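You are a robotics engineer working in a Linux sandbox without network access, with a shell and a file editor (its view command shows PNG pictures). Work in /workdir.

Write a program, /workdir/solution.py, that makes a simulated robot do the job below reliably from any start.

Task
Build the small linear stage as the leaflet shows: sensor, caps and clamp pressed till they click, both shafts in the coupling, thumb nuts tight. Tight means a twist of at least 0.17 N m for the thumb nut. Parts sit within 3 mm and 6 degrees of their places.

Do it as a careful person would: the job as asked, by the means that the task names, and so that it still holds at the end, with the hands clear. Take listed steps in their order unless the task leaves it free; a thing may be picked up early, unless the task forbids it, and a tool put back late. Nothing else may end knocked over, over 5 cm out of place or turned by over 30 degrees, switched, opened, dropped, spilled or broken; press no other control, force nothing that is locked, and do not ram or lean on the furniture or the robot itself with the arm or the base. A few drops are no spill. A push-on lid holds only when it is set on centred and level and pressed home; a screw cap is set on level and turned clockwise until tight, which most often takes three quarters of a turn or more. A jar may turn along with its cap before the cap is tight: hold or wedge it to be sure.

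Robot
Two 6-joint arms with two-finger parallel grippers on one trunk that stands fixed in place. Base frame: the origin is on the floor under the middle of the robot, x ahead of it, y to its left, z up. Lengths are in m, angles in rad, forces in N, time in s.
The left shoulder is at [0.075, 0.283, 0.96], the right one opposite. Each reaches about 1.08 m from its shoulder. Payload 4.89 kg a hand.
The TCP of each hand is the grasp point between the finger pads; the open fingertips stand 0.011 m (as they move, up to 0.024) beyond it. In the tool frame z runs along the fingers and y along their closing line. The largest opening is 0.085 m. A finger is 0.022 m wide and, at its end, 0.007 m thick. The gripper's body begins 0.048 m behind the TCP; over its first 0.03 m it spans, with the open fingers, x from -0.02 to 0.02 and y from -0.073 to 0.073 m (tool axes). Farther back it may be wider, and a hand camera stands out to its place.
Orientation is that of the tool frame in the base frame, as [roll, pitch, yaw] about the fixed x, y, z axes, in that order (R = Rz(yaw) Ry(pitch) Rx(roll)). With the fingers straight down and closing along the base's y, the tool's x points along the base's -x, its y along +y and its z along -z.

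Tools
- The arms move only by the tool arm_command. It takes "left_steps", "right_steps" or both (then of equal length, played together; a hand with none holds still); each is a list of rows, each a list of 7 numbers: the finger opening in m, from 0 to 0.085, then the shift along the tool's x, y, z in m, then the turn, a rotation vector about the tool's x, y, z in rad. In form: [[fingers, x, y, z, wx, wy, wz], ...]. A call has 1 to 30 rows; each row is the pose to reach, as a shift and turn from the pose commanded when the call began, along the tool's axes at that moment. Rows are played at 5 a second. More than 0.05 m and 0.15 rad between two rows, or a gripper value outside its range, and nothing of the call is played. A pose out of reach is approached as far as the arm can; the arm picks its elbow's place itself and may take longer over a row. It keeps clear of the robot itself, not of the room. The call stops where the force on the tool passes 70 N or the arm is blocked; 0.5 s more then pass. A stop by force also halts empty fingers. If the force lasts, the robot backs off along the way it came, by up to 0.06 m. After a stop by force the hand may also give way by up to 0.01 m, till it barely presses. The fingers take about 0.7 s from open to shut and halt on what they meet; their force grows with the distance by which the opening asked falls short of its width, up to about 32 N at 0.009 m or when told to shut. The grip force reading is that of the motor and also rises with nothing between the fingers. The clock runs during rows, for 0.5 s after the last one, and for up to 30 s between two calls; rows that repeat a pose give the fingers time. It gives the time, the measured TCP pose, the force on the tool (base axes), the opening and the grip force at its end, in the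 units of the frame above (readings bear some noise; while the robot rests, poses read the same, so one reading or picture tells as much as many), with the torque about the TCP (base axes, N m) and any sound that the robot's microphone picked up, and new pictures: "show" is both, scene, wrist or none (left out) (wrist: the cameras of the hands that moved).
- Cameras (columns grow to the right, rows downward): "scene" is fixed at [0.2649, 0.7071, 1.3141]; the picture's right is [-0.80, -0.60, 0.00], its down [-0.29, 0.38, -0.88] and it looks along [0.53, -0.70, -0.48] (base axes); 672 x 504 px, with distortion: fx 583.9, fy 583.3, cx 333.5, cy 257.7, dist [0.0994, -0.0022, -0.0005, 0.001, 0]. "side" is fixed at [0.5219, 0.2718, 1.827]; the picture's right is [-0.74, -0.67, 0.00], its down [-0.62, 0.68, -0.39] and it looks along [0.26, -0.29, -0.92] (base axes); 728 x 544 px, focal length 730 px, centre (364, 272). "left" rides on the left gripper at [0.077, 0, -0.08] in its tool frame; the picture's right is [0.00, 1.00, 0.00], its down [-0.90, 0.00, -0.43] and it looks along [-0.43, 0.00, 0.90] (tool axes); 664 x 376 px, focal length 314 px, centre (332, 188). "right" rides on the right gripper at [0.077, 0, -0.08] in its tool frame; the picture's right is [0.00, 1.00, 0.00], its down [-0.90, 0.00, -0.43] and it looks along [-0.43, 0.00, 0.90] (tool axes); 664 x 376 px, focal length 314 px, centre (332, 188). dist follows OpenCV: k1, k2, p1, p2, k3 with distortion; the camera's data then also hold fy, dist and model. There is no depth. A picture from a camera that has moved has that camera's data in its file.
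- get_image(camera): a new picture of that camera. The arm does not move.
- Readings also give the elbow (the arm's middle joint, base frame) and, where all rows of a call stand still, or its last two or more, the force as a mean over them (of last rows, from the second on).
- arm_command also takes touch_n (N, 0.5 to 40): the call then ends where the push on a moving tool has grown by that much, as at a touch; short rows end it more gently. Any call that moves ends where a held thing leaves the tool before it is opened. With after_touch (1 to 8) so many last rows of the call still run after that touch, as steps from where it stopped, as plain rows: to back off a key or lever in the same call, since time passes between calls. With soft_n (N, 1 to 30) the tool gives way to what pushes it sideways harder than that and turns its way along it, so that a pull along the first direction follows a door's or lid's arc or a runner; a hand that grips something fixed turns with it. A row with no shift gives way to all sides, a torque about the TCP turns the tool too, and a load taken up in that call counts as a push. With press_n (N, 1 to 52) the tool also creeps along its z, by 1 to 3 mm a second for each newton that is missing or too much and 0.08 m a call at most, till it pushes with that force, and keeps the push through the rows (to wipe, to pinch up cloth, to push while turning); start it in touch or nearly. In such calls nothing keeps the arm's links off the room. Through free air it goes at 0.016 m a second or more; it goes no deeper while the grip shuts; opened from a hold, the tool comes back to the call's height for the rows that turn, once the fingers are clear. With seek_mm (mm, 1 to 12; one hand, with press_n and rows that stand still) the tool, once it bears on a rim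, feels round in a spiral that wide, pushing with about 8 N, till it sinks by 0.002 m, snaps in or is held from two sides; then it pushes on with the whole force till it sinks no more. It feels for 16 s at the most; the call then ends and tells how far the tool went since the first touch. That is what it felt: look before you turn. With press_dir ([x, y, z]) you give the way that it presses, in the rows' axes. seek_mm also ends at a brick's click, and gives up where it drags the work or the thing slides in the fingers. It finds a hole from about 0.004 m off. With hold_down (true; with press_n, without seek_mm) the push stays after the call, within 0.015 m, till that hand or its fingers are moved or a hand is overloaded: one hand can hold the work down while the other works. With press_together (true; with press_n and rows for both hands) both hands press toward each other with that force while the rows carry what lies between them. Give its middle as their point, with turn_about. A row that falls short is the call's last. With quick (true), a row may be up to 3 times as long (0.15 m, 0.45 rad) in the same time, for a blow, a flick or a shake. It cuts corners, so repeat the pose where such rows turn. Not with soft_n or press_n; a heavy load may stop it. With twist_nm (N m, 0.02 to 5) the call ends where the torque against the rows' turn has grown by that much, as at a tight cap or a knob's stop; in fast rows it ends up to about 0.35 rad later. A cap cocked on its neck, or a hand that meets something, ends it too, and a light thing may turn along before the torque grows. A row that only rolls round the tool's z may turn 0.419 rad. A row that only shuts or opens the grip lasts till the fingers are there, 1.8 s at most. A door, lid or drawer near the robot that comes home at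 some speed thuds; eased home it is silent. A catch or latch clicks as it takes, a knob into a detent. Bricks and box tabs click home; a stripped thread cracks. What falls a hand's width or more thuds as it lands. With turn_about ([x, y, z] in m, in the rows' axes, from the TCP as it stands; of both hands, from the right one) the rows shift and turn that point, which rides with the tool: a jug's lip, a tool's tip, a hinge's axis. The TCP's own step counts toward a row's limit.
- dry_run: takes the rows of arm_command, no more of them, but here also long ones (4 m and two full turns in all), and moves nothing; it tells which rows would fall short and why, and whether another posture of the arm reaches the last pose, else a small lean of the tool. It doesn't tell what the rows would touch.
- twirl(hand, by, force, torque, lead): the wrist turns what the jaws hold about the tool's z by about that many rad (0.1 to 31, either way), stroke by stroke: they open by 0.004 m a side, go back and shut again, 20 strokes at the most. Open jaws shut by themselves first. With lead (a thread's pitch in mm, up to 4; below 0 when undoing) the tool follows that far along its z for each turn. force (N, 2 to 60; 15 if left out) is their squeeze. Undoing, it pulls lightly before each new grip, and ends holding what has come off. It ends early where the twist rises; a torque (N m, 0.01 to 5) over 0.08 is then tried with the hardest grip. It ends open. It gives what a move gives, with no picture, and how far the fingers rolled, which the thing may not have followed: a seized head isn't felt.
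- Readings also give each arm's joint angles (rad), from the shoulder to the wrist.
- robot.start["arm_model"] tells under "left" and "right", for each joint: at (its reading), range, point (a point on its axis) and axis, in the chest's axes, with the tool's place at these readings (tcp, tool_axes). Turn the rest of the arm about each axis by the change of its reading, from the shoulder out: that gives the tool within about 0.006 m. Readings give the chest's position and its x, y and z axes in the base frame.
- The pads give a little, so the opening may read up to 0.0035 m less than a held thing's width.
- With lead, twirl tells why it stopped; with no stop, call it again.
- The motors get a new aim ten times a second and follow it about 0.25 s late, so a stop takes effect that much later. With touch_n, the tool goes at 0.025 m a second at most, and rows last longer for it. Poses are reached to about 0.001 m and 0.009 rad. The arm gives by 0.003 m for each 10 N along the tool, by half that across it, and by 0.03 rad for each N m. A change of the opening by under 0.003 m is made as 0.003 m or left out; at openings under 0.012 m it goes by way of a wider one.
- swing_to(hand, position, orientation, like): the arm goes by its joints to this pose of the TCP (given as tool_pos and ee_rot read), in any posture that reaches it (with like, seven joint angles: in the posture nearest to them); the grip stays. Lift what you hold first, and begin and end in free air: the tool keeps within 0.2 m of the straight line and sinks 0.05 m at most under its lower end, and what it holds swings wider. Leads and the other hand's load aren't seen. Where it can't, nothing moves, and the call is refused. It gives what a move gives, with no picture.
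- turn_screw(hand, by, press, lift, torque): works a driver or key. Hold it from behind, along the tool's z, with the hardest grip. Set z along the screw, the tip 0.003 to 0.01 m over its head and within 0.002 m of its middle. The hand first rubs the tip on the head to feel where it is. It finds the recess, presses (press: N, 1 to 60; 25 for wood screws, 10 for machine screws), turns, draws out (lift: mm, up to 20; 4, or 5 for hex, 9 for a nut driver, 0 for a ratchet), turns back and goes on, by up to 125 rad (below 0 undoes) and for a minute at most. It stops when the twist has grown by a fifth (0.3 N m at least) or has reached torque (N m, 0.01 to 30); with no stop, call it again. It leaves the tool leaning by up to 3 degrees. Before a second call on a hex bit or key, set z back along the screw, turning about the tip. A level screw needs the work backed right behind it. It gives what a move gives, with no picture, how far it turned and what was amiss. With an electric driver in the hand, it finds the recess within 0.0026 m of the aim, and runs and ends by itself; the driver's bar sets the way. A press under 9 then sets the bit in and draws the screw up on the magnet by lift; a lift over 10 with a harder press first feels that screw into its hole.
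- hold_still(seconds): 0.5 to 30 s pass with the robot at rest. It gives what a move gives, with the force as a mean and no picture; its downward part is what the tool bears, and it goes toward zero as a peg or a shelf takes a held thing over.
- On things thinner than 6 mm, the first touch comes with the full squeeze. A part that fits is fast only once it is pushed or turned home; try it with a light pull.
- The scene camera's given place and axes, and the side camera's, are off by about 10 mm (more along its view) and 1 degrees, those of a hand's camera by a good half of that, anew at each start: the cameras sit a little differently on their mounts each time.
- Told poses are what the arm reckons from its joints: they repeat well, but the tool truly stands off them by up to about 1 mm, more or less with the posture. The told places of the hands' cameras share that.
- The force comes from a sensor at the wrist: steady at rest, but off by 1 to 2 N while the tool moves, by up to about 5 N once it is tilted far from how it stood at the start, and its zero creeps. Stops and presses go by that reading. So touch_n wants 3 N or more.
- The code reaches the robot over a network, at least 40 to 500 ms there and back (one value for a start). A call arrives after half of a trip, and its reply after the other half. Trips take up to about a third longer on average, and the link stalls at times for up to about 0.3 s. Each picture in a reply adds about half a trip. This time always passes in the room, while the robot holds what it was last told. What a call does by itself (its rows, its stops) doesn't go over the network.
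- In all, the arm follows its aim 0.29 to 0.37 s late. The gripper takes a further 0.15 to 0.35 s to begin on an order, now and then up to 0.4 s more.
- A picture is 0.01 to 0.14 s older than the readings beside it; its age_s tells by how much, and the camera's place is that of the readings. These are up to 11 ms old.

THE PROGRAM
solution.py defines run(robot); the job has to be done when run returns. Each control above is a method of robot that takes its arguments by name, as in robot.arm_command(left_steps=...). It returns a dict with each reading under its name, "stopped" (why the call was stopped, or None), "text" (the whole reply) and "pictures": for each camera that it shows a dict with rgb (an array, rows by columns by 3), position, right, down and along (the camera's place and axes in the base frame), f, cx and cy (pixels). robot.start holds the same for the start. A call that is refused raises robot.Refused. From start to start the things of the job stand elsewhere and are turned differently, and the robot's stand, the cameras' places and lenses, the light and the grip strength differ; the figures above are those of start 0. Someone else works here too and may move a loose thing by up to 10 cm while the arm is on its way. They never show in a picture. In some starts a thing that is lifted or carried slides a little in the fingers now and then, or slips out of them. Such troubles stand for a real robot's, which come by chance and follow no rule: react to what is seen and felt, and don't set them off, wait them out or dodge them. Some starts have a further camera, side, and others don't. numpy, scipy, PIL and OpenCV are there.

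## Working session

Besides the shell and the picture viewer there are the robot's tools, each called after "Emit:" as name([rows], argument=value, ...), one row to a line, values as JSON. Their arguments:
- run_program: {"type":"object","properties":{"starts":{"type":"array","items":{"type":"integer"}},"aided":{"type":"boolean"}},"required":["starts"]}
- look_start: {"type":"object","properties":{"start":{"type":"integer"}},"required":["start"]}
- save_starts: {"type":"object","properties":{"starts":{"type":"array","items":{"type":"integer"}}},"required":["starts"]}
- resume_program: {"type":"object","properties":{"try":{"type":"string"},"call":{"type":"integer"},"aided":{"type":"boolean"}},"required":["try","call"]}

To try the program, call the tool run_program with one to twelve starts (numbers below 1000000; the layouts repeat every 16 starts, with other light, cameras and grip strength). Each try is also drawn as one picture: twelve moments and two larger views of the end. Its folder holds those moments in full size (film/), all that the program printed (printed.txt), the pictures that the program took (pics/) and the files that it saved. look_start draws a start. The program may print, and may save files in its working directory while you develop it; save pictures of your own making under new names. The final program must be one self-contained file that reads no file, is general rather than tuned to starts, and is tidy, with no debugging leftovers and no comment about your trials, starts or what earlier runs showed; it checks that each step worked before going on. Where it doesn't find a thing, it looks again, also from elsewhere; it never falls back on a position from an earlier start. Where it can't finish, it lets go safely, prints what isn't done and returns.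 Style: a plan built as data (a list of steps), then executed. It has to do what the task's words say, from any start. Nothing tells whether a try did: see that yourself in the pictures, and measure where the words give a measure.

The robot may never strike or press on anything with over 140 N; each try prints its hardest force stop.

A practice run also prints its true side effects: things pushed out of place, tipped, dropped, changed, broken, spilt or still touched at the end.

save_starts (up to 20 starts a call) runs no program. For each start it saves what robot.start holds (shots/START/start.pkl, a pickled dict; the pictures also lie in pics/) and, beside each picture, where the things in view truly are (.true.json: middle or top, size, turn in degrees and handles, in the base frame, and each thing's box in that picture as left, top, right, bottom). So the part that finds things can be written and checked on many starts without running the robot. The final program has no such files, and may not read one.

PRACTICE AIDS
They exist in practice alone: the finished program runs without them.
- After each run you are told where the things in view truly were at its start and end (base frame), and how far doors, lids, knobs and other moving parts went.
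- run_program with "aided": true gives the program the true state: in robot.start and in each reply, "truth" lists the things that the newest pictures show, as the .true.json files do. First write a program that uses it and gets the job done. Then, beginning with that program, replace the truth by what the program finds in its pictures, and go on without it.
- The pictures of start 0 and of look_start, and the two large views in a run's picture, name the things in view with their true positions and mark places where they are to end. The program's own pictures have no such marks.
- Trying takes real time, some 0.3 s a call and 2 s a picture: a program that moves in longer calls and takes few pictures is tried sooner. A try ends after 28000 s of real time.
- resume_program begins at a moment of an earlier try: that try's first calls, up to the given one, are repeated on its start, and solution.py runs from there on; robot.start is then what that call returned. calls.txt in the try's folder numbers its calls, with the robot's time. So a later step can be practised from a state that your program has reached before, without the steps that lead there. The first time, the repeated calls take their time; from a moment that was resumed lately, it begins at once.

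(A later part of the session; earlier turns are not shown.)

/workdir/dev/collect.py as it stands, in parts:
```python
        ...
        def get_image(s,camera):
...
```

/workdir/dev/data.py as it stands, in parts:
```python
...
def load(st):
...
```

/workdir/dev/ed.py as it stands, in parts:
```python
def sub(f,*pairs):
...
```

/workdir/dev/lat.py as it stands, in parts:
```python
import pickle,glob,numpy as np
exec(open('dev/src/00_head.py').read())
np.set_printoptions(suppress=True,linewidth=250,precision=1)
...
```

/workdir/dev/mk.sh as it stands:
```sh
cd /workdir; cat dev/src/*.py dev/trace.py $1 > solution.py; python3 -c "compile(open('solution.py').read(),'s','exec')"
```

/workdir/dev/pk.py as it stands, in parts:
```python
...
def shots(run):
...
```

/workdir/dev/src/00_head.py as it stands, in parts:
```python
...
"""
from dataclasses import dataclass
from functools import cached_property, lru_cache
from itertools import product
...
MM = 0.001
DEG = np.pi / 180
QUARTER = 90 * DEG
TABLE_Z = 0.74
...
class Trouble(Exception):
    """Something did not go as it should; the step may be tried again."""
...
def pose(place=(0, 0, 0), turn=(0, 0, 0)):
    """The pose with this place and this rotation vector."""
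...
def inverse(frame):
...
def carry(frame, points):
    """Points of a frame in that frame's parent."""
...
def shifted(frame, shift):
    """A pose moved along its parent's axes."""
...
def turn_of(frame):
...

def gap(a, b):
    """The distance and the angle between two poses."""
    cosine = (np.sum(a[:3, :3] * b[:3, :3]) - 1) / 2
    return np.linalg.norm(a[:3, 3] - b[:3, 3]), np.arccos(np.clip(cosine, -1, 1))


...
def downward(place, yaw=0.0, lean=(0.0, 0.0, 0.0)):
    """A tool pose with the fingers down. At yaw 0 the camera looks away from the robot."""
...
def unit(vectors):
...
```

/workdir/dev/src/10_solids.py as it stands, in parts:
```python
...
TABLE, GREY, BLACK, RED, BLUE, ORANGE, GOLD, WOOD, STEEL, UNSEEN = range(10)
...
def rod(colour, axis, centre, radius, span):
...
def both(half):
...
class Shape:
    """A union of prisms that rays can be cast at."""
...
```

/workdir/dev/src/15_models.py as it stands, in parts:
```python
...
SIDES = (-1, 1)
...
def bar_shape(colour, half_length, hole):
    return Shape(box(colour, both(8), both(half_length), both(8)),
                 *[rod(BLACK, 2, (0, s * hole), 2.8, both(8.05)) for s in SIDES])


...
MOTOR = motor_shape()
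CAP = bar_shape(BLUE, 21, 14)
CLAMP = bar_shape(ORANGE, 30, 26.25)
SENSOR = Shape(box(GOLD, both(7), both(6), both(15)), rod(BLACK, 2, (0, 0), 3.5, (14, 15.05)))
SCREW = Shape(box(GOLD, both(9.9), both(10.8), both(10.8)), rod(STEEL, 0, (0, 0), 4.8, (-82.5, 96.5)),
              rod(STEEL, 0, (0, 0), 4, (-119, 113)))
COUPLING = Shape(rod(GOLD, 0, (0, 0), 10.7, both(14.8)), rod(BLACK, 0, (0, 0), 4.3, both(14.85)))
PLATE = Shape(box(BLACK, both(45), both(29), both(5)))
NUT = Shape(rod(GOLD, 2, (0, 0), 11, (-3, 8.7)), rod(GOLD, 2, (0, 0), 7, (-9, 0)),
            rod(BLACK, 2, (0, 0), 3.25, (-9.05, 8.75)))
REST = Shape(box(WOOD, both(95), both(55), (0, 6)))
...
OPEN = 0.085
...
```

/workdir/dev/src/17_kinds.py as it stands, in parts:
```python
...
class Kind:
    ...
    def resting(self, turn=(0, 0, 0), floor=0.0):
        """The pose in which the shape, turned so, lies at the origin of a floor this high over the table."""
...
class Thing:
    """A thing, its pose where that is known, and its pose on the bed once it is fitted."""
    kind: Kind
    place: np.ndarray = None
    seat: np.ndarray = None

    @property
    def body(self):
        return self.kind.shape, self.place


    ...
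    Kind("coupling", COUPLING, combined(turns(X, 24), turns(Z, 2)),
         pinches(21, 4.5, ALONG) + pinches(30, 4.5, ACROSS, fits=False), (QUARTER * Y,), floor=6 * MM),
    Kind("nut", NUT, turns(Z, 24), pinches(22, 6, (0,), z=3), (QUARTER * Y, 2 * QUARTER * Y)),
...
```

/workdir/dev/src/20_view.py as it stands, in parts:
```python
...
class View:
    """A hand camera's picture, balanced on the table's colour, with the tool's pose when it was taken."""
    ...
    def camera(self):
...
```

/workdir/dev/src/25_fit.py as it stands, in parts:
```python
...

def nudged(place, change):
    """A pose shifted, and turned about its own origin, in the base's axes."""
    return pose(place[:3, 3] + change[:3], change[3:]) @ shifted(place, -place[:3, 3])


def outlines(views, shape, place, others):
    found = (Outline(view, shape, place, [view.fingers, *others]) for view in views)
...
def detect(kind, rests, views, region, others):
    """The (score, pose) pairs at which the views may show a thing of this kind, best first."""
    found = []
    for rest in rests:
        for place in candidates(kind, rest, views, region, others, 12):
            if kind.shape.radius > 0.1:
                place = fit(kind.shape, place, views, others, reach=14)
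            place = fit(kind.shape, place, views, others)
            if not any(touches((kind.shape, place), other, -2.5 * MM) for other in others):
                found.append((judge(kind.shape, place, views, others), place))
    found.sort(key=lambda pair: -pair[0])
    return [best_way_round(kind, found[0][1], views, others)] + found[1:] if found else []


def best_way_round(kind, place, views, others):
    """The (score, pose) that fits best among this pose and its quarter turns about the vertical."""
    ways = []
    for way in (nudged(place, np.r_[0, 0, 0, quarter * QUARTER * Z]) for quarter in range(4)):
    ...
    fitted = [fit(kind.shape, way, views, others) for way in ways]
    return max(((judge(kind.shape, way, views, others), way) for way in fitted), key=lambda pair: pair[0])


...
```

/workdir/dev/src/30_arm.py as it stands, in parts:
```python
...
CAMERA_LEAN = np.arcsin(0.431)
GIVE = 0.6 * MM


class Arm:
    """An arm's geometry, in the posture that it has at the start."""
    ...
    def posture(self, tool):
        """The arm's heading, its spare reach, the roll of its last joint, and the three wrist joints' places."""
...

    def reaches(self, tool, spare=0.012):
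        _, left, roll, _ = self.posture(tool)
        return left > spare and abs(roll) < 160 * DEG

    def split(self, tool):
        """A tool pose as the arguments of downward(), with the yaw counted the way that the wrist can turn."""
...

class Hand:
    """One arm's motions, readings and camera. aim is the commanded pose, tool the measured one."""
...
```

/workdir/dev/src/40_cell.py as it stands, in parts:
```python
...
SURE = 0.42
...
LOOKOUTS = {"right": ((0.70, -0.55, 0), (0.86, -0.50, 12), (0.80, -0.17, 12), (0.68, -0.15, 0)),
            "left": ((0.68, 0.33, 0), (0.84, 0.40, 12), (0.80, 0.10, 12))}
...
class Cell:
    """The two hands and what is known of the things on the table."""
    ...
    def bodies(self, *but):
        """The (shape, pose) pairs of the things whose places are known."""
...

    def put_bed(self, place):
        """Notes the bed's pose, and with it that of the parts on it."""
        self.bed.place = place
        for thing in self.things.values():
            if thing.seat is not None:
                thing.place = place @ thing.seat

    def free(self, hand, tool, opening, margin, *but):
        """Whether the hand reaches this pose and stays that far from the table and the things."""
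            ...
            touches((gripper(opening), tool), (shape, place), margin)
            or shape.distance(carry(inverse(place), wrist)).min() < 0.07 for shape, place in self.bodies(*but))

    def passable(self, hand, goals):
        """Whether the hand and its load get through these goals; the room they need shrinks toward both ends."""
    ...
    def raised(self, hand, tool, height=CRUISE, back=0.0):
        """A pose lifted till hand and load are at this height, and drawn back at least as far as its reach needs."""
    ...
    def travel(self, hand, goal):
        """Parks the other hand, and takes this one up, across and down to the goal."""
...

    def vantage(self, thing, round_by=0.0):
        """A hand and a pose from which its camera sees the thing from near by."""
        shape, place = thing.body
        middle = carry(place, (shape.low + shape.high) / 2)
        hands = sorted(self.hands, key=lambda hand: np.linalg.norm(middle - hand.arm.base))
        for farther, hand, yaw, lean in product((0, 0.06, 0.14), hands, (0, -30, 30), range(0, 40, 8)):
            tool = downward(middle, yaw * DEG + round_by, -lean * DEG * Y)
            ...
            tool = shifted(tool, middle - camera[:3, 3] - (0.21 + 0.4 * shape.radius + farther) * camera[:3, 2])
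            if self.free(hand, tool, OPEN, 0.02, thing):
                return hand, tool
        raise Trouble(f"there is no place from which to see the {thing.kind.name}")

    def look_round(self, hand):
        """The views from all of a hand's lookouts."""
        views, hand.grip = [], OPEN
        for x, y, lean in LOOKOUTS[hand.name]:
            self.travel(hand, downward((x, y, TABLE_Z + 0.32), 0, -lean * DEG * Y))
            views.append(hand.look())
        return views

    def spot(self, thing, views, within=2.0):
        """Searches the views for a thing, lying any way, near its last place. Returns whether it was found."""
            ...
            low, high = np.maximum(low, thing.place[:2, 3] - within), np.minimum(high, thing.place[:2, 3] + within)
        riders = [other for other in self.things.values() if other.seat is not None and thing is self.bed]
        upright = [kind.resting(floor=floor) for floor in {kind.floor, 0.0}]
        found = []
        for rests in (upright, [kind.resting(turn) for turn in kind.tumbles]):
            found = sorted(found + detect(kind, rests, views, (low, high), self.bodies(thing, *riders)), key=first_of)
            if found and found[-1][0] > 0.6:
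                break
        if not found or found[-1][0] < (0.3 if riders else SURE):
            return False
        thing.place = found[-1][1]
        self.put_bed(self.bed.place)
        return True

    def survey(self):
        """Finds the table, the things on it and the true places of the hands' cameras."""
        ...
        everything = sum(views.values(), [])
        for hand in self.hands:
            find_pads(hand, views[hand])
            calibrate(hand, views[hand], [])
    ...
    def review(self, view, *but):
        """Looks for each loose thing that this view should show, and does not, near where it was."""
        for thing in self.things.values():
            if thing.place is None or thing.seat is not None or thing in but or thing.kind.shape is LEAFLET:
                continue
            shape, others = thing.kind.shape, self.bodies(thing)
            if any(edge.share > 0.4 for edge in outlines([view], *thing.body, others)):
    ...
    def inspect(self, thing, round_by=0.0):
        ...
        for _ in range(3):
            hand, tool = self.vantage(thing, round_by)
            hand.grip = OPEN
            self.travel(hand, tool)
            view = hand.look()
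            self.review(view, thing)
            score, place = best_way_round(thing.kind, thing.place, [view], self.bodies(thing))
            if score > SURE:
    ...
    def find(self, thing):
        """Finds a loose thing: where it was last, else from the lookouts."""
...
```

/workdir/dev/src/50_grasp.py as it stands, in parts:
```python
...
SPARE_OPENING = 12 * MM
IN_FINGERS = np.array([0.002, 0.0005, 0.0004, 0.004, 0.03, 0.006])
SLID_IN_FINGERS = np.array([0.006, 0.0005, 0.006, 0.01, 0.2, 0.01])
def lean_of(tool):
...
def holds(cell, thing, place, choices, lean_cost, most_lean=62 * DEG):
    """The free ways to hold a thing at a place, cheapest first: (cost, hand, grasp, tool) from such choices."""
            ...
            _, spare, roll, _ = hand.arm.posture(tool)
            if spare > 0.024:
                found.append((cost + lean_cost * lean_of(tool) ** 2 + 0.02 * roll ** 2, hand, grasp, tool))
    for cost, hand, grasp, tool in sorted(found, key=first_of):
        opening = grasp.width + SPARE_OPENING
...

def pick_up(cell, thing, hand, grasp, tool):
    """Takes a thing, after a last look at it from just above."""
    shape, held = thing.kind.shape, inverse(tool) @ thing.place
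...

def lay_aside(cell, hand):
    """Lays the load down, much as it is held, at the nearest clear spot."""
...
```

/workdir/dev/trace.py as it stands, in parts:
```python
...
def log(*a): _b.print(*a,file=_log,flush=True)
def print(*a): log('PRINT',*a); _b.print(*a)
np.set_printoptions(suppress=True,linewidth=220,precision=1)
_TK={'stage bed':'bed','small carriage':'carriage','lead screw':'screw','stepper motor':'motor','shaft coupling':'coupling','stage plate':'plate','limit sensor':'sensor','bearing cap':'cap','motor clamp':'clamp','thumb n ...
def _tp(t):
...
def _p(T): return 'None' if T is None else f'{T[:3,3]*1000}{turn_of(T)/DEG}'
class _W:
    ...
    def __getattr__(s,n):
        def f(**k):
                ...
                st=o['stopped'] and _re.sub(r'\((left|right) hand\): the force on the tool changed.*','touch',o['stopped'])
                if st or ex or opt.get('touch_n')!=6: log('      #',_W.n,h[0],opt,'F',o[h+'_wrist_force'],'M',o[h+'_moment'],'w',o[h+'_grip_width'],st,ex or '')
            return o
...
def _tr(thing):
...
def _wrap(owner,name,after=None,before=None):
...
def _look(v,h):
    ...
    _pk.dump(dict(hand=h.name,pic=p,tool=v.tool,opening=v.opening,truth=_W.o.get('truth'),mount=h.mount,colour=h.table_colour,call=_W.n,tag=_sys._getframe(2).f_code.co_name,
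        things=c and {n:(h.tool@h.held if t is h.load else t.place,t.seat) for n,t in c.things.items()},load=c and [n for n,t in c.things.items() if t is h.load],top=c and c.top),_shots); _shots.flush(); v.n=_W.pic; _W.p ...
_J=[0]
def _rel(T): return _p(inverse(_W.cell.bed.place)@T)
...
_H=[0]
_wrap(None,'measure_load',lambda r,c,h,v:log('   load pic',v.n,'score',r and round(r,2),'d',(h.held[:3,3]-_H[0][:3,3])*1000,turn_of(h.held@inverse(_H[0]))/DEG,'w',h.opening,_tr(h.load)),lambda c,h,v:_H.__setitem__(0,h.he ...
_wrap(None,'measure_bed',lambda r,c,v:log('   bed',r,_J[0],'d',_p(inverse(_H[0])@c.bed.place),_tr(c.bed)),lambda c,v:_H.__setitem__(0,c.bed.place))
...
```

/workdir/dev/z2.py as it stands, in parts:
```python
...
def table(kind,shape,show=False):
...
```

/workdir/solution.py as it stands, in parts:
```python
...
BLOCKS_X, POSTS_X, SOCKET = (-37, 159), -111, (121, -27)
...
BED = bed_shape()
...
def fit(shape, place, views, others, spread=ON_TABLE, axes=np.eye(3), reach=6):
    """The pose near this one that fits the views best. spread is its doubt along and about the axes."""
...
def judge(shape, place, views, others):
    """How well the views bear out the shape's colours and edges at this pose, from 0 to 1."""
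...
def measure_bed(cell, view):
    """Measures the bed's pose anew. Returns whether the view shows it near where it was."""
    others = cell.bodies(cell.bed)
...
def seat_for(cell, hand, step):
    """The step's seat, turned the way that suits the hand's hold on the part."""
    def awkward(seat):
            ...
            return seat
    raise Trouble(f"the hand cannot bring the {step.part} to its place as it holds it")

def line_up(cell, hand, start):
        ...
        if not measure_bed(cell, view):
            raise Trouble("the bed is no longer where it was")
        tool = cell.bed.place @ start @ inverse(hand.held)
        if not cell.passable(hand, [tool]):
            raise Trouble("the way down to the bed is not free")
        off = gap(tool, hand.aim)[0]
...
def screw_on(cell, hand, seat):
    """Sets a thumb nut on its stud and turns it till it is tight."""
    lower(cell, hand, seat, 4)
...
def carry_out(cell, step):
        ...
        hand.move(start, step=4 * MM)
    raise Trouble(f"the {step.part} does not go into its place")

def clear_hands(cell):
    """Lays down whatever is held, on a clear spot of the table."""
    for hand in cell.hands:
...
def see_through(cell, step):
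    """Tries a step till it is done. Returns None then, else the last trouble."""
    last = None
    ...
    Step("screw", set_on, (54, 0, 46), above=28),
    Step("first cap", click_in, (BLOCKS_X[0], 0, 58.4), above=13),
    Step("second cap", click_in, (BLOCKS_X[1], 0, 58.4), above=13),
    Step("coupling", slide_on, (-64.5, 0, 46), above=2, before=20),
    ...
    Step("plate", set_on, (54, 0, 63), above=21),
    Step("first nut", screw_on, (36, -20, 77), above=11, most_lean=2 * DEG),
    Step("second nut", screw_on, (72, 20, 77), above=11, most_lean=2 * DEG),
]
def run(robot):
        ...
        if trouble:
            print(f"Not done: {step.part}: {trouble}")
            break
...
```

```bash
cd /workdir && cp -r dev/src dev/src_010 && python3 - <<'E'
exec(open('dev/ed.py').read())
sub('00_head.py',("from dataclasses import dataclass\n","from copy import copy\nfrom dataclasses import dataclass, replace\n"),
('''def gap(a, b):''','''def nudged(place, change):
    """A pose shifted, and turned about its own origin, in its parent's axes."""
    return pose(place[:3, 3] + change[:3], change[3:]) @ shifted(place, -place[:3, 3])


def gap(a, b):'''))
sub('25_fit.py',('''def nudged(place, change):
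    """A pose shifted, and turned about its own origin, in the base's axes."""
    return pose(place[:3, 3] + change[:3], change[3:]) @ shifted(place, -place[:3, 3])


''',''),("key=lambda pair: pair[0])","key=first_of)"),("found.sort(key=lambda pair: -pair[0])","found.sort(key=first_of, reverse=True)"))
sub('10_solids.py',('''> 0.6


def box''','''> 0.6

    def moved(self, frame):
        """This prism in the frame's parent."""
        out, turn = copy(self), frame[:3, :3].T
        out.corners, out.starts, out.ends = (carry(frame, points) for points in (self.corners, self.starts, self.ends))
        out.normals, out.flanks = self.normals @ turn, self.flanks @ turn
        out.offsets = self.offsets + out.normals @ frame[:3, 3]
        return out


def box'''))
sub('15_models.py',
('''    return Shape(box(colour, both(8), both(half_length), both(8)),
                 *[rod(BLACK, 2, (0, s * hole), 2.8, both(8.05)) for s in SIDES])''',
'''    return Shape(box(colour, both(7.9), both(half_length), both(7.85)),
                 *[rod(BLACK, 2, (0, s * hole), 2.75, both(7.9)) for s in SIDES])'''),
("bar_shape(BLUE, 21, 14)","bar_shape(BLUE, 20.75, 14)"),
("SENSOR = Shape(box(GOLD, both(7), both(6), both(15)), rod(BLACK, 2, (0, 0), 3.5, (14, 15.05)))","SENSOR = Shape(box(GOLD, both(6.8), both(5.8), (-14.9, 14.6)), rod(BLACK, 2, (0, 0), 3.35, (14, 14.65)))"),
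("COUPLING = Shape(rod(GOLD, 0, (0, 0), 10.7, both(14.8)), rod(BLACK, 0, (0, 0), 4.3, both(14.85)))","COUPLING = Shape(rod(GOLD, 0, (0, 0), 11, both(14.75)), rod(BLACK, 0, (0, 0), 4.2, both(14.8)))"),
("rod(GOLD, 2, (0, 0), 11, (-3, 8.7))","rod(GOLD, 2, (0, 0), 10.8, (-3, 8.7))"),("3.25, (-9.05, 8.75)","3.15, (-9.05, 8.75)"))
sub('17_kinds.py',("floor=6 * MM","floor=5.5 * MM"),
('"""A thing, its pose where that is known, and its pose on the bed once it is fitted."""','"""A thing with its pose, while it is loose and that is known, or with its pose on the bed once it is fitted."""'))
E
cat > dev/src/30_arm.py.new <<'E'
class Hand:
    """One arm's motions, readings and camera.

    aim is the commanded pose of the tool and tool the measured one. load is the thing in the fingers;
    taken and held are its poses in the tool's frame, as it was gripped and as it was last seen.
    """

    def __init__(self, robot, name):
        self.robot, self.name = robot, name
        self.arm = Arm(robot.start["arm_model"][name], np.array(robot.start["chest position"]))
        self.home = downward((0.55, 1.25 * self.arm.base[1], TABLE_Z + 0.3))
        self.told_mount = pose((0.077, 0, -0.08), -CAMERA_LEAN * Y) @ pose(turn=QUARTER * Z)
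        self.mount = self.told_mount
        self.offset = np.zeros(3)
        self.table_colour = None
        self.grip = OPEN
        self.load = self.taken = self.held = None
        self.note(robot.start)
        self.look()
        self.aim = self.tool

    def note(self, reply):
        """Takes the readings from a reply."""
        self.tool = pose(reply[f"{self.name}_tool_pos"] + self.offset,
                         Rotation.from_euler("xyz", reply[f"{self.name}_ee_rot"]).as_rotvec())
        self.opening = reply[f"{self.name}_grip_width"]
        self.force = np.array(reply[f"{self.name}_wrist_force"])
        self.stopped = reply.get("stopped") or ""
        self.heard = str(reply.get("heard") or "")
        if self.load:
            self.load.place = self.tool @ self.held

    def order(self, control, **arguments):
        try:
            self.note(control(**arguments))
        except self.robot.Refused as refusal:
            raise Trouble(f"the {self.name} arm refused an order: {refusal}") from refusal

    def look(self):
        picture = self.robot.get_image(camera=self.name)["pictures"][self.name]
        axes = Rotation.from_matrix(np.c_[picture["right"], picture["down"], picture["along"]])
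        tool = pose(picture["position"], axes.as_rotvec()) @ inverse(self.told_mount)
        self.offset = self.offset + tool[:3, 3] - self.tool[:3, 3]
        self.tool = tool
        return View(self, picture, tool, self.opening)

    def play(self, poses, **options):
        """Plays tool poses as the rows of one call. Returns whether the call was stopped."""
        steps = [inverse(self.aim) @ goal for goal in poses]
        rows = [[float(value) for value in (self.grip, *step[:3, 3], *turn_of(step))] for step in steps]
        self.order(self.robot.arm_command, **{f"{self.name}_steps": rows}, **options)
        if "on the row's line" in self.stopped:
            way = unit(poses[-1][:3, 3] - self.aim[:3, 3])
            nearest = min(poses, key=lambda row: gap(row, self.tool))
            self.aim = shifted(nearest, way * (way @ (self.tool[:3, 3] - nearest[:3, 3])))
        else:
            self.aim = self.tool if self.stopped else poses[-1]
        if self.load and (self.opening < 5 * MM or "left the tool" in self.stopped):
            lost, self.load = self.load, None
            lost.place = shifted(lost.place, (lost.kind.resting()[2, 3] - lost.place[2, 3]) * Z)
            raise Trouble(f"the {lost.kind.name} slipped out of the fingers")
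        return bool(self.stopped)

    def route(self, goals, step):
        """The poses, a row apart, on the straight legs through these goals."""
        poses, start = [], self.arm.split(self.aim)
        for goal in goals:
            change = self.arm.split(goal) - start
            turn = abs(change[3]) + np.linalg.norm(change[4:])
            count = int(max(np.linalg.norm(change[:3]) / step, turn / 0.14)) + 1
            for share in np.arange(1, count + 1) / count:
                row = start + share * change
                poses.append(downward(row[:3], row[3], row[4:]))
            start = start + change
        return poses

    def move(self, *goals, step=0.012):
        """Moves through the goals, in free air, and corrects the reckoned aim by where the tool comes to rest."""
        poses = self.route(goals, step)
        for first in range(0, len(poses), 24):
            stretch = poses[first:first + 24]
            if self.play(stretch + stretch[-1:]):
                raise Trouble(f"the {self.name} arm was stopped: {self.stopped}")
            error = np.r_[self.tool[:3, 3] - self.aim[:3, 3], turn_of(self.tool @ inverse(self.aim))]
            self.aim = nudged(self.aim, error - 0.7 * np.clip(error, -PLAY, PLAY))

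    def push(self, shift, force, step=1.5 * MM):
        """Moves straight until the push has grown by this force, and eases off there. Returns whether it has."""
        count = min(int(np.linalg.norm(shift) / step) + 1, 30)
        return self.play([shifted(self.aim, shift * (row + 1) / count) for row in range(count)], touch_n=force)

    def set_grip(self, opening):
        self.grip = min(opening, OPEN)
        self.play([self.aim])

    def twirl(self, **arguments):
        """Turns what is between the fingers about the tool's axis."""
        self.order(self.robot.twirl, hand=self.name, force=20, **arguments)
        self.aim, self.grip = self.tool, self.opening

    def release(self):
        """Opens the fingers a little and draws them back."""
        self.load = None
        self.set_grip(self.grip or self.opening + 9 * MM)
        self.move(shifted(self.aim, -0.035 * self.aim[:3, 2]))


E
python3 - <<'E'
s=open('/workdir/dev/src/30_arm.py').read()
s=s[:s.index('class Hand:')]+open('/workdir/dev/src/30_arm.py.new').read()
s=s.replace("GIVE = 0.6 * MM\n","GIVE = 0.6 * MM\nPLAY = np.repeat([0.6 * MM, 0.3 * DEG], 3)\n")
s=s.replace('''    def reaches(self, tool, spare=0.012):
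        _, left, roll, _ = self.posture(tool)
        return left > spare and abs(roll) < 160 * DEG
''','''    def reaches(self, tool):
        _, spare, roll, _ = self.posture(tool)
        return spare > 0.012 and abs(roll) < 165 * DEG
''')
open('/workdir/dev/src/30_arm.py','w').write(s)
E
rm dev/src/30_arm.py.new; grep -h "joints allow" runs/008_start3/log.txt | head -3 | cut -c1-300; python3 -c "
import pickle
d=pickle.load(open('/workdir/shots/0/start.pkl','rb'))
print(d['arm_model']['left']['range'],d['arm_model']['left']['at'])"
```

```text
   # 18 arm_command {'touch_n': 4} [ 792.4 -108.1  806.8] [0.1, -0.4, 1.0] [0.05, 0.04, 0.01] 0.0139 | right joints allow a turn about the tool's z of: [2.793, -3.142] stopped in row 6 (right hand): the force on the tool changed by as much as was asked; the commanded pose now lies on the row's line,
   # 19 arm_command {'press_n': 25, 'seek_mm': 3} [ 792.3 -107.7  800.6] [-0.2, -0.4, 3.4] [0.06, 0.01, 0.0] 0.0139 | right joints allow a turn about the tool's z of: [2.793, -3.142] the right tool went since the first touch: [-0.0001, 0.0003, -0.0059] heard: snap stopped in row 8 (right hand): it s
   # 35 arm_command {'touch_n': 4} [818.1 -39.9 802.8] [0.2, 0.1, -1.4] [-0.01, 0.03, 0.01] 0.0499 | right joints allow a turn about the tool's z of: [2.618, -3.316] stopped in row 6 (right hand): the force on the tool changed by as much as was asked; the commanded pose now lies on the row's line, a
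[[-2.96706, 2.96706], [-1.65806, 1.95477], [0.0, 0.0], [0.03491, 2.86234], [-1.15192, 4.76475], [-2.96706, 2.96706], [-3.05433, 3.05433]] [-0.10996, 0.41661, 0.0, 1.42646, 1.84324, 1.57027, -0.11048]
```

```bash
cd /workdir && python3 - <<'E'
exec(open('dev/ed.py').read())
sub('40_cell.py',
('''    def put_bed(self, place):
        """Notes the bed's pose, and with it that of the parts on it."""
        self.bed.place = place
        for thing in self.things.values():
            if thing.seat is not None:
                thing.place = place @ thing.seat
''','''    def stage(self, *but):
        """The bed and the parts that are fitted to it, as one shape."""
        parts = [thing for thing in self.things.values() if thing.seat is not None and thing not in but]
        return Shape(*BED.prisms, *[prism.moved(part.seat) for part in parts for prism in part.kind.shape.prisms])

    def join(self, thing, seat):
        """Notes a part as one with the bed, at this pose on it."""
        thing.place, thing.seat = None, seat
        self.bed.kind = replace(self.bed.kind, shape=self.stage())

    def separate(self, thing):
        """Notes a part as loose."""
        if thing.seat is not None:
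            thing.place, thing.seat = self.bed.place @ thing.seat, None
            self.bed.kind = replace(self.bed.kind, shape=self.stage())

    @property
    def lookers(self):
        """The hands to look with: one that holds something stays over the table."""
        return [hand for hand in self.hands if hand.load] or self.hands
'''),
("< 0.07 for shape","< 0.065 + 2 * margin for shape"),
('''    def vantage(self, thing, round_by=0.0):
        """A hand and a pose from which its camera sees the thing from near by."""
        shape, place = thing.body
        middle = carry(place, (shape.low + shape.high) / 2)
        hands = sorted(self.hands, key=lambda hand: np.linalg.norm(middle - hand.arm.base))
''','''    def look_from(self, hand, tool):
        hand.grip = hand.grip if hand.load else OPEN
        self.travel(hand, tool)
        return hand.look()

    def look_at(self, shape, place, round_by=0.0):
        """A view of a shape's place from near by."""
        middle = carry(place, (shape.low + shape.high) / 2)
        hands = sorted(self.lookers, key=lambda hand: np.linalg.norm(middle - hand.arm.base))
'''),
('''            if self.free(hand, tool, OPEN, 0.02, thing):
                return hand, tool
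        raise Trouble(f"there is no place from which to see the {thing.kind.name}")
''','''            if self.free(hand, tool, OPEN, 0.015, hand.load):
                return self.look_from(hand, tool)
        raise Trouble("there is no free place to look from")
'''),
('''        views, hand.grip = [], OPEN
        for x, y, lean in LOOKOUTS[hand.name]:
            self.travel(hand, downward((x, y, TABLE_Z + 0.32), 0, -lean * DEG * Y))
            views.append(hand.look())
        return views
''','''        return [self.look_from(hand, downward((x, y, TABLE_Z + 0.32), 0, -lean * DEG * Y))
                for x, y, lean in LOOKOUTS[hand.name]]
'''),
('''        riders = [other for other in self.things.values() if other.seat is not None and thing is self.bed]
''',''),
("self.bodies(thing, *riders)","self.bodies(thing)"),
("(0.3 if riders else SURE)","SURE"),
('''found[-1][1]
        self.put_bed(self.bed.place)
''','''found[-1][1]
'''),
("if thing.place is None or thing.seat is not None or thing in but or","if thing.place is None or thing in but or"),
('''            hand, tool = self.vantage(thing, round_by)
            hand.grip = OPEN
            self.travel(hand, tool)
            view = hand.look()
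            self.review(view, thing)
''','''            view = self.look_at(*thing.body, round_by)
            self.review(view, thing, view.hand.load)
'''),
('''                self.put_bed(self.bed.place)
''',''),
('''        for hand in self.hands:
            if self.spot(thing, self.look_round(hand))''','''        for hand in self.lookers:
            if self.spot(thing, self.look_round(hand))'''))
s=open('dev/src/50_grasp.py').read()
a,b=s.index('def pick_up'),s.index('def lay_aside')
s=s[:a]+'''def take_hold(cell, thing, hand, grasp, tool):
    """Shuts the fingers on a thing, after a last look at it from just above."""
    shape, held = thing.kind.shape, inverse(tool) @ thing.place
    hand.grip = min(grasp.width + SPARE_OPENING, OPEN)
    cell.travel(hand, shifted(tool, -0.05 * tool[:3, 2]))
    views, others = [hand.look()], cell.bodies(thing)
    place = fit(*thing.body, views, others)
    if judge(shape, place, views, others) < 0.25 or gap(place, thing.place)[0] > 5 * MM:
        raise Trouble(f"the {thing.kind.name} is no longer where it was")
    thing.place = shifted(thing.place, (place[:3, 3] - thing.place[:3, 3]) * (1, 1, 0))
    tool = thing.place @ inverse(held)
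    hand.move(shifted(tool, -0.045 * tool[:3, 2]))
    if hand.push(tool[:3, 3] - hand.aim[:3, 3], 6, step=4 * MM):
        hand.move(shifted(tool, -0.05 * tool[:3, 2]))
        raise Trouble(f"the fingers met something on their way to the {thing.kind.name}")
    hand.set_grip(0)
    if abs(hand.opening - grasp.width) > 3.5 * MM:
        hand.release()
        raise Trouble(f"the fingers did not close on the {thing.kind.name} as they should")
    hand.load = thing
    hand.taken = hand.held = shifted(inverse(grasp.tool), (inverse(hand.tool) @ tool)[:3, 3] * (1, 0, 1))


def draw(hand, shift):
    """Draws the load away gently, and lets go of one that holds fast."""
    start = hand.aim
    if all(hand.push(start[:3, 3] + shift - hand.aim[:3, 3], 7, step=4 * MM) for _ in range(2)):
        name = hand.load.kind.name
        hand.push(start[:3, 3] - hand.aim[:3, 3], 10)
        hand.release()
        raise Trouble(f"the {name} is stuck")


def measure_load(cell, hand, view):
    """Measures how the load sits in the fingers: as it was taken, unless the view shows that it has slid."""
    shape, others, axes = hand.load.kind.shape, cell.bodies(hand.load), hand.tool[:3, :3]
    place = fit(shape, hand.tool @ hand.taken, [view], others, IN_FINGERS, axes)
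    unmoved = np.less(gap(place, hand.tool @ hand.taken), (1.7 * MM, 2.5 * DEG)).all()
    found = [(judge(shape, place, [view], others) + (0.15 if unmoved else -0.15), place)]
    for x, z, turn in ((0, 0, 0), *product((0, -5, 5), (0, 5), (0, -12, 12))):
        start = hand.tool @ nudged(hand.held, np.array([x * MM, 0, z * MM, 0, turn * DEG, 0]))
        place = fit(shape, start, [view], others, SLID_IN_FINGERS, axes, reach=10)
        found.append((judge(shape, place, [view], others), place))
        if max(found, key=first_of)[0] > 0.6:
            break
    hand.load.place = max(found, key=first_of)[1]
    hand.held = inverse(hand.tool) @ hand.load.place


def lower(hand, place, force):
    """Pushes the load down toward a place with this force. Returns how high over it the load stays."""
    hand.push((place[2, 3] - hand.load.place[2, 3] - force * GIVE - 2 * MM) * Z, force)
    return hand.load.place[2, 3] - place[2, 3]


def set_down(hand, place):
    """Lets the load down onto a place, past what rubs on the way. Returns whether it got there."""
    return any(lower(hand, place, force) < 2.8 * MM for force in (4, 8, 12, 16))


def lay_down(cell, hand, place):
    """Sets the load down at a place on the table and lets go."""
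    thing = hand.load
    cell.travel(hand, shifted(place, 0.03 * Z) @ inverse(hand.held))
    measure_load(cell, hand, hand.look())
    hand.move(shifted(place, 0.01 * Z) @ inverse(hand.held))
    set_down(hand, place)
    hand.release()
    thing.place = place


'''+s[b:]
s=s.replace("IN_FINGERS = np.array([0.002, 0.0005, 0.0004, 0.004, 0.03, 0.006])","IN_FINGERS = np.array([0.0005, 0.0005, 0.0003, 0.004, 0.008, 0.006])")
s=s.replace("if spare > 0.024:","if spare > 0.024 and abs(roll) < 155 * DEG:")
s=s.replace("        pick_up(cell, thing, hand, grasp, tool)\n","        take_hold(cell, thing, hand, grasp, tool)\n        draw(hand, 0.025 * Z)\n")
open('dev/src/50_grasp.py','w').write(s)
E
cat > dev/src/60_steps.py <<'E'
# ---------------------------------------------------------------- fitting the parts

TRIES = 4
BED_SEEN_AGAIN = np.array([0.005, 0.005, 0.0005, 0.002, 0.002, 0.03])
ALONG_BED = np.array([0.003, 0.0005, 0.0002, 0.01, 0.02, 0.02])
FEELING = [(0, 0), (0, 0), (1, 0), (-1, 0), (0, 1), (0, -1), (1, 1), (-1, -1), (1, -1), (-1, 1)]


@dataclass(frozen=True)
class Step:
    """What is done with which part, its seat on the bed, and how far above and before the seat it starts (mm)."""
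    action: object
    part: str
    place: tuple
    above: float = 0
    before: float = 0
    most_lean: float = 32 * DEG

    @property
    def seat(self):
        return pose(np.array(self.place) * MM)


def measure_bed(cell, view):
    """Measures the bed's pose anew. Returns whether the view shows it near where it was."""
    shape, others = cell.bed.kind.shape, cell.bodies(cell.bed)
    for reach in (6, 14):
        place = fit(shape, cell.bed.place, [view], others, BED_SEEN_AGAIN, reach=reach)
        if judge(shape, place, [view], others) > 0.35:
            cell.bed.place = place
            return True
    return False


def measure_seat(cell, thing, view):
    """Measures where along the bed a fitted part sits. Returns whether the view shows it sitting properly."""
    if not measure_bed(cell, view):
        cell.find(cell.bed)
        return False
    shape, bed = thing.kind.shape, cell.bed.place
    others = [(cell.stage(thing), bed), *cell.bodies(cell.bed)]
    places = [fit(shape, bed @ shifted(thing.seat, x * MM * X), [view], others, ALONG_BED, bed[:3, :3]) for x in (0, -4, 4)]
    score, place = max(((judge(shape, place, [view], others), place) for place in places), key=first_of)
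    seat = shifted(thing.seat, (carry(inverse(bed), place[:3, 3]) - thing.seat[:3, 3]) * X)
    if score < 0.45 or np.greater(gap(place, bed @ seat), (2.2 * MM, 5 * DEG)).any():
        return False
    cell.join(thing, seat)
    return True


def seen_in_place(cell, thing):
    """Whether a look from one side or another shows a fitted part sitting properly."""
    views = (cell.look_at(thing.kind.shape, cell.bed.place @ thing.seat, turn * DEG) for turn in (0, 60, -60))
    return any(measure_seat(cell, thing, view) for view in views)


def let_go(cell, hand, step):
    """Leaves the load in its seat."""
    cell.join(hand.load, step.seat)
    hand.release()


def let_go_and_check(cell, hand, step):
    """Leaves the load in its seat and makes sure by a look that it stays there."""
    thing = hand.load
    let_go(cell, hand, step)
    if not (measure_seat(cell, thing, hand.look()) or seen_in_place(cell, thing)):
        cell.separate(thing)
        raise Trouble(f"the {step.part} does not sit in its place")


def seat_for(cell, hand, step):
    """The step's seat, turned the way that suits the hand's hold on the part."""
    def awkward(seat):
        tool = cell.bed.place @ seat @ inverse(hand.held)
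        return 10 * lean_of(tool) + abs(hand.arm.posture(tool)[2])

    seats = sorted((step.seat @ symmetry for symmetry in hand.load.kind.symmetries), key=awkward)
    for seat in seats:
        tool = cell.bed.place @ seat @ inverse(hand.held)
        if lean_of(tool) < step.most_lean + 2 * DEG and cell.free(hand, tool, hand.opening + SPARE_OPENING, 0, hand.load):
            return seat
    raise Trouble(f"the hand cannot bring the {step.part} to its place as it holds it")


def line_up(cell, hand, step, offset):
    """Brings the load to this offset from its seat, measuring load and bed in the same pictures."""
    def goal():
        return cell.bed.place @ shifted(seat_for(cell, hand, step), offset) @ inverse(hand.held)

    if gap(goal(), hand.aim)[0] > 5 * MM:
        cell.travel(hand, cell.raised(hand, goal()))
    for _ in range(5):
        view = hand.look()
        measure_load(cell, hand, view)
        if not measure_bed(cell, view):
            raise Trouble("the bed is no longer where it was")
        tool = goal()
        if not cell.passable(hand, [tool]):
            raise Trouble("the way down to the bed is not free")
        off = gap(tool, hand.tool)[0]
        hand.move(tool)
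        if off < 2.5 * MM and gap(tool, hand.tool)[0] < MM:
            return
    raise Trouble(f"the {step.part} does not stay in line")


def approaches(cell, step):
    """Fetches the step's part and lines it up; after each miss, draws it back and lines it up a little differently.

    Yields the hand and the place that the part is to be pushed to.
    """
    hand = fetch(cell, cell.things[step.part], step.seat, step.most_lean)
    for first, second in FEELING:
        aside = MM * (first * (Z if step.before else X) + second * Y)
        line_up(cell, hand, step, aside + np.array([-step.before, 0, step.above]) * MM)
        start = hand.aim
        yield hand, cell.bed.place @ shifted(step.seat, aside)
        draw(hand, start[:3, 3] - hand.aim[:3, 3])
    raise Trouble(f"the {step.part} does not go into its place")


def set_on(cell, step):
    """Lets a part down onto its seat."""
    for hand, place in approaches(cell, step):
        if set_down(hand, place):
            return let_go_and_check(cell, hand, step)


def click_in(cell, step):
    """Presses a part down till it clicks; where no click is heard, a light pull tells whether it is fast."""
    for hand, place in approaches(cell, step):
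        hand.heard = ""
        if set_down(hand, place):
            for force in (26, 38):
                lower(hand, place, force)
                if "snap" in hand.heard or "click" in hand.heard:
                    return let_go(cell, hand, step)
            if hand.push(5 * MM * Z, 4, step=0.5 * MM):
                return let_go(cell, hand, step)


def slide(hand, place, way, forces):
    """Pushes the load along a way till it is abreast of a place. Returns whether it got there."""
    return not all(hand.push(way * (way @ (place[:3, 3] - hand.load.place[:3, 3])), force, step=MM) for force in forces)


def slide_on(cell, step):
    """Lets a part down to the height of the screw and slides it along the bed onto the shaft."""
    for hand, place in approaches(cell, step):
        along = cell.bed.place[:3, 0]
        slide(hand, place, Z, (6, 12, 18))
        if hand.load.place[2, 3] < place[2, 3] + 1.5 * MM:
            start = hand.aim
            slide(hand, place, along, (3, 4, 5, 5))
            if along @ (place[:3, 3] - hand.load.place[:3, 3]) < 2 * MM:
                return let_go_and_check(cell, hand, step)
            hand.move(start, step=2 * MM)


def true_up(cell, step):
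    """Slides a fitted part along the bed to its place, if it has wandered off."""
    thing = cell.things[step.part]
    for _ in range(TRIES):
        cell.join(thing, step.seat)
        if not seen_in_place(cell, thing):
            break
        off = step.seat[0, 3] - thing.seat[0, 3]
        if abs(off) < 1.3 * MM:
            return
        cell.separate(thing)
        choices = [(grasp.cost, hand, grasp) for hand in cell.hands for grasp in thing.kind.grasps if grasp.fits]
        _, hand, grasp, tool = next(holds(cell, thing, thing.place, choices, 15), [None] * 4)
        if hand:
            take_hold(cell, thing, hand, grasp, tool)
            hand.push(off * cell.bed.place[:3, 0], 5, step=0.5 * MM)
            let_go(cell, hand, step)
    raise Trouble(f"the {step.part} does not sit in its place")


def screw_on(cell, step):
    """Sets a thumb nut on its stud and turns it till it is tight."""
    for hand, place in approaches(cell, step):
        lower(hand, place, 4)
        thing, hand.load = hand.load, None
        for _ in range(4):
            hand.twirl(by=31, torque=0.25, lead=1.0)
            if hand.stopped:
                break
        cell.join(thing, step.seat)
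        return hand.release()


def clear_hands(cell):
    """Lays down whatever is held, on a clear spot of the table."""
    for hand in cell.hands:
        if hand.load:
            lay_aside(cell, hand)


def see_through(cell, step):
    """Tries a step till it is done. Returns None then, else the last trouble."""
    last = None
    for _ in range(TRIES):
        try:
            if last or cell.bed.place is None:
                cell.find(cell.bed)
            clear_hands(cell)
            return step.action(cell, step)
        except Trouble as trouble:
            last = trouble
    return last


PLAN = [
    Step(click_in, "sensor", (*SOCKET, 35.2), above=13),
    Step(set_on, "carriage", (54, 0, 20.7), above=12),
    Step(set_on, "screw", (54, 0, 46), above=28),
    Step(click_in, "first cap", (BLOCKS_X[0], 0, 58.5), above=13),
    Step(click_in, "second cap", (BLOCKS_X[1], 0, 58.5), above=13),
    Step(slide_on, "coupling", (-64, 0, 46), before=20),
    Step(slide_on, "motor", (-116, 0, 46), above=56, before=19),
    Step(true_up, "coupling", (-64, 0, 46)),
    Step(click_in, "clamp", (POSTS_X, 0, 75.3), above=13),
    Step(true_up, "carriage", (54, 0, 20.7)),
    Step(set_on, "plate", (54, 0, 62.7), above=21),
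    Step(screw_on, "first nut", (36, -20, 77), above=11, most_lean=2 * DEG),
    Step(true_up, "plate", (54, 0, 62.7)),
    Step(screw_on, "second nut", (72, 20, 77), above=11, most_lean=2 * DEG),
    Step(true_up, "plate", (54, 0, 62.7)),
]


def run(robot):
    cell = Cell(robot, [step.part for step in PLAN])
    cell.survey()
    for step in PLAN:
        trouble = see_through(cell, step)
        if trouble:
            print(f"Not done: {step.part}: {trouble}")
            break
    clear_hands(cell)
    for hand in cell.hands:
        cell.travel(hand, hand.home)
E
python3 - <<'E'
exec(open('/workdir/dev/ed.py').read())
sub('30_arm.py',('self.heard = str(reply.get("heard") or "")','self.heard += str(reply.get("heard") or "")'),("        self.grip = OPEN\n        self.load","        self.grip, self.heard = OPEN, \"\"\n        self.load"))
s=open('/workdir/dev/trace.py').read()
a=s.index("_wrap(None,'measure_load'")
s=s[:a]+'''_wrap(None,'measure_load',lambda r,c,h,v:log('   load pic',v.n,'score',_J[0],'d',(h.held[:3,3]-h.taken[:3,3])*1000,turn_of(h.held@inverse(h.taken))/DEG,'w',h.opening,_tr(h.load)))
_wrap(None,'measure_bed',lambda r,c,v:log('   bed',r,_J[0],'d',_p(inverse(_H[0])@c.bed.place),_tr(c.bed)),lambda c,v:_H.__setitem__(0,c.bed.place))
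_wrap(Hand,'push',lambda r,h,*a,**k:h.load and (r or a[1]!=7) and log('      at',_rel(h.load.place)))
def _onbed():
    b=[_tp(t) for t in _W.truth or [] if t['name']=='stage bed']
    if not b: return ''
    o=[(_TK[t['name']],carry(inverse(b[0]),_tp(t)[:3,3])*1000) for t in _W.truth]
    return ' '.join(f'{n}{p}' for n,p in o if n in('carriage','screw','coupling','motor','plate','nut') and abs(p[1])<40 and abs(p[0])<171)
_wrap(None,'measure_seat',lambda r,c,t,v:log('   SEATED',t.kind.name,r,_J[0],t.seat[:3,3]*1000,'pic',v.n,'|',_onbed()))
_wrap(Hand,'twirl',lambda r,h,**k:log('      twirled to',_rel(h.tool),'roll',round(h.arm.posture(h.tool)[2]/DEG)))
_wrap(None,'see_through',None,lambda c,s,*a:log('STEP',s.action.__name__,s.part,'call',_W.n,'t',_W.o.get('time_s'),'cpu',round(_t.process_time())))
_wrap(Trouble,'__init__',lambda r,s,m:log('TROUBLE',m[:150],'score',_J[0],'pic',_W.pic-1,'call',_W.n))
_run=run
def run(robot):
    try: _run(_W(robot))
    except Exception: log(_tb.format_exc()); _b.print('EXC',_tb.format_exc().splitlines()[-1])
    log('END cpu',round(_t.process_time()),'calls',_W.n,'pics',_W.pic)
'''
s=s.replace("opt.get('touch_n')!=6","opt.get('touch_n') not in (6,7)")
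s=s.replace("top=c and c.top)","top=c and c.top,hands=c and [{k:getattr(x,k) for k in ('mount','offset','table_colour','grip','taken','held','aim','tool','opening')} for x in c.hands])")
open('/workdir/dev/trace.py','w').write(s)
E
cat > dev/res.py <<'E'
# usage: res.py RUN PIC FIRST_STEP [extra.py]  -> builds a solution.py that goes on from that picture; prints the call to resume at
import sys,base64,os; A=sys.argv[1:]; sys.argv=['x']
exec(open('dev/pk.py').read())
s=shots(A[0])[int(A[1])]; print('call',s['call'],s['tag'],s['load'])
st={k:s[k] for k in('things','load','top','hands','hand')}
open('/tmp/res_extra.py','w').write(f'''
import base64 as _64
def _restore(c):
    s=_pk.loads(_64.b64decode({base64.b64encode(pickle.dumps(st))!r})); _W.cell=c; c.top=s['top']
    for n,(p,seat) in s['things'].items():
        c.things[n].place=p
        if seat is not None: c.join(c.things[n],seat)
    for h,d in zip(c.hands,s['hands']):
        h.__dict__.update(d)
        if s['load'] and h.name==s['hand']: h.load=c.things[s['load'][0]]
Cell.survey=_restore
_parts=[s.part for s in PLAN]; _init=Cell.__init__
Cell.__init__=lambda c,r,p:_init(c,r,_parts)
_PLAN=PLAN; PLAN=PLAN[{A[2]}]
_fetch=fetch
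def fetch(c,t,*a): return next((h for h in c.hands if h.load is t),None) or _fetch(c,t,*a)
_ch=clear_hands; _first=[1]
def clear_hands(c):
    if _first: return _first.pop()
    _ch(c)
'''+(open(A[3]).read() if len(A)>3 else ''))
os.system('sh dev/mk.sh /tmp/res_extra.py')
E
sh dev/mk.sh
```

```text
(no output)
```

Emit:
run_program(starts=[2,4], aided=true)

```text
start 2: the program ran to its end; ended at 802 s after 314 calls; force stops 0; side effects: none; picture: runs/011_start2/film.png
truly, at the start (base frame, m): stage bed middle [0.834, -0.014, 0.778], turned -88.0 degrees; small carriage middle [0.698, -0.275, 0.767], turned 10.0 degrees; lead screw middle [0.734, -0.017, 0.751], turned -85.0 degrees; shaft coupling middle [0.854, 0.285, 0.757], turned -162.0 degrees; stepper motor middle [0.669, -0.041, 0.761], turned 92.0 degrees; stage plate middle [0.817, 0.375, 0.761], turned -80.0 degrees; limit sensor middle [0.868, -0.261, 0.755], turned -84.0 degrees; bearing cap middle [0.988, -0.372, 0.748], turned 154.0 degrees; bearing cap middle [0.653, -0.142, 0.748], turned -151.0 degrees; motor clamp middle [0.65, 0.116, 0.748], turned -14.0 degrees; thumb nut middle [1.082, -0.311, 0.749], turned 148.0 degrees; thumb nut middle [0.731, -0.182, 0.749], turned -63.0 degrees
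truly, at the end (base frame, m): stage bed middle [0.834, -0.014, 0.778], turned -88.0 degrees; small carriage middle [0.836, -0.069, 0.787], turned 93.0 degrees; lead screw middle [0.836, -0.066, 0.786], turned -88.0 degrees; shaft coupling middle [0.832, 0.05, 0.785], turned 3.0 degrees; stepper motor middle [0.83, 0.095, 0.786], turned -87.0 degrees; stage plate middle [0.836, -0.069, 0.803], turned 93.0 degrees; limit sensor middle [0.812, -0.135, 0.775], turned -88.0 degrees; bearing cap middle [0.84, -0.172, 0.799], turned -88.0 degrees; bearing cap middle [0.833, 0.023, 0.799], turned -88.0 degrees; motor clamp middle [0.83, 0.097, 0.815], turned 92.0 degrees; thumb nut middle [0.891, -0.38, 0.749], turned 144.0 degrees; thumb nut middle [0.815, -0.052, 0.817], turned 21.0 degrees; parts rest middle [0.825, 0.331, 0.748], turned -80.0 degrees
Not done: second nut: the right hand finds no free way

start 4: the program ran to its end; ended at 235 s after 102 calls; force stops 0; side effects: none; picture: runs/011_start4/film.png
truly, at the start (base frame, m): stage bed middle [0.813, -0.058, 0.778], turned -88.0 degrees; small carriage middle [0.661, -0.487, 0.767], turned -63.0 degrees; lead screw middle [0.677, 0.03, 0.751], turned -112.0 degrees; shaft coupling middle [0.94, 0.22, 0.757], turned -175.0 degrees; stepper motor middle [0.717, 0.206, 0.761], turned 176.0 degrees; stage plate middle [0.925, 0.316, 0.761], turned -93.0 degrees; limit sensor middle [0.729, -0.215, 0.755], turned 80.0 degrees; bearing cap middle [0.938, -0.236, 0.748], turned 65.0 degrees; bearing cap middle [1.093, -0.406, 0.748], turned 90.0 degrees; motor clamp middle [0.94, 0.063, 0.748], turned 55.0 degrees; thumb nut middle [0.956, -0.309, 0.749], turned 14.0 degrees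; thumb nut middle [0.686, -0.191, 0.749], turned -164.0 degrees
truly, at the end (base frame, m): stage bed middle [0.813, -0.058, 0.778], turned -88.0 degrees; small carriage middle [0.815, -0.112, 0.787], turned -88.0 degrees; lead screw middle [0.815, -0.109, 0.786], turned -88.0 degrees; shaft coupling middle [0.94, 0.22, 0.757], turned -175.0 degrees; stepper motor middle [0.717, 0.206, 0.761], turned 176.0 degrees; stage plate middle [0.925, 0.316, 0.761], turned -93.0 degrees; limit sensor middle [0.791, -0.18, 0.775], turned 92.0 degrees; bearing cap middle [0.938, -0.236, 0.748], turned 65.0 degrees; bearing cap middle [1.093, -0.406, 0.748], turned 90.0 degrees; motor clamp middle [0.94, 0.063, 0.748], turned 55.0 degrees; thumb nut middle [0.956, -0.309, 0.749], turned 14.0 degrees; thumb nut middle [0.686, -0.191, 0.749], turned -164.0 degrees
Not done: first cap: no hand gets at the cap
```

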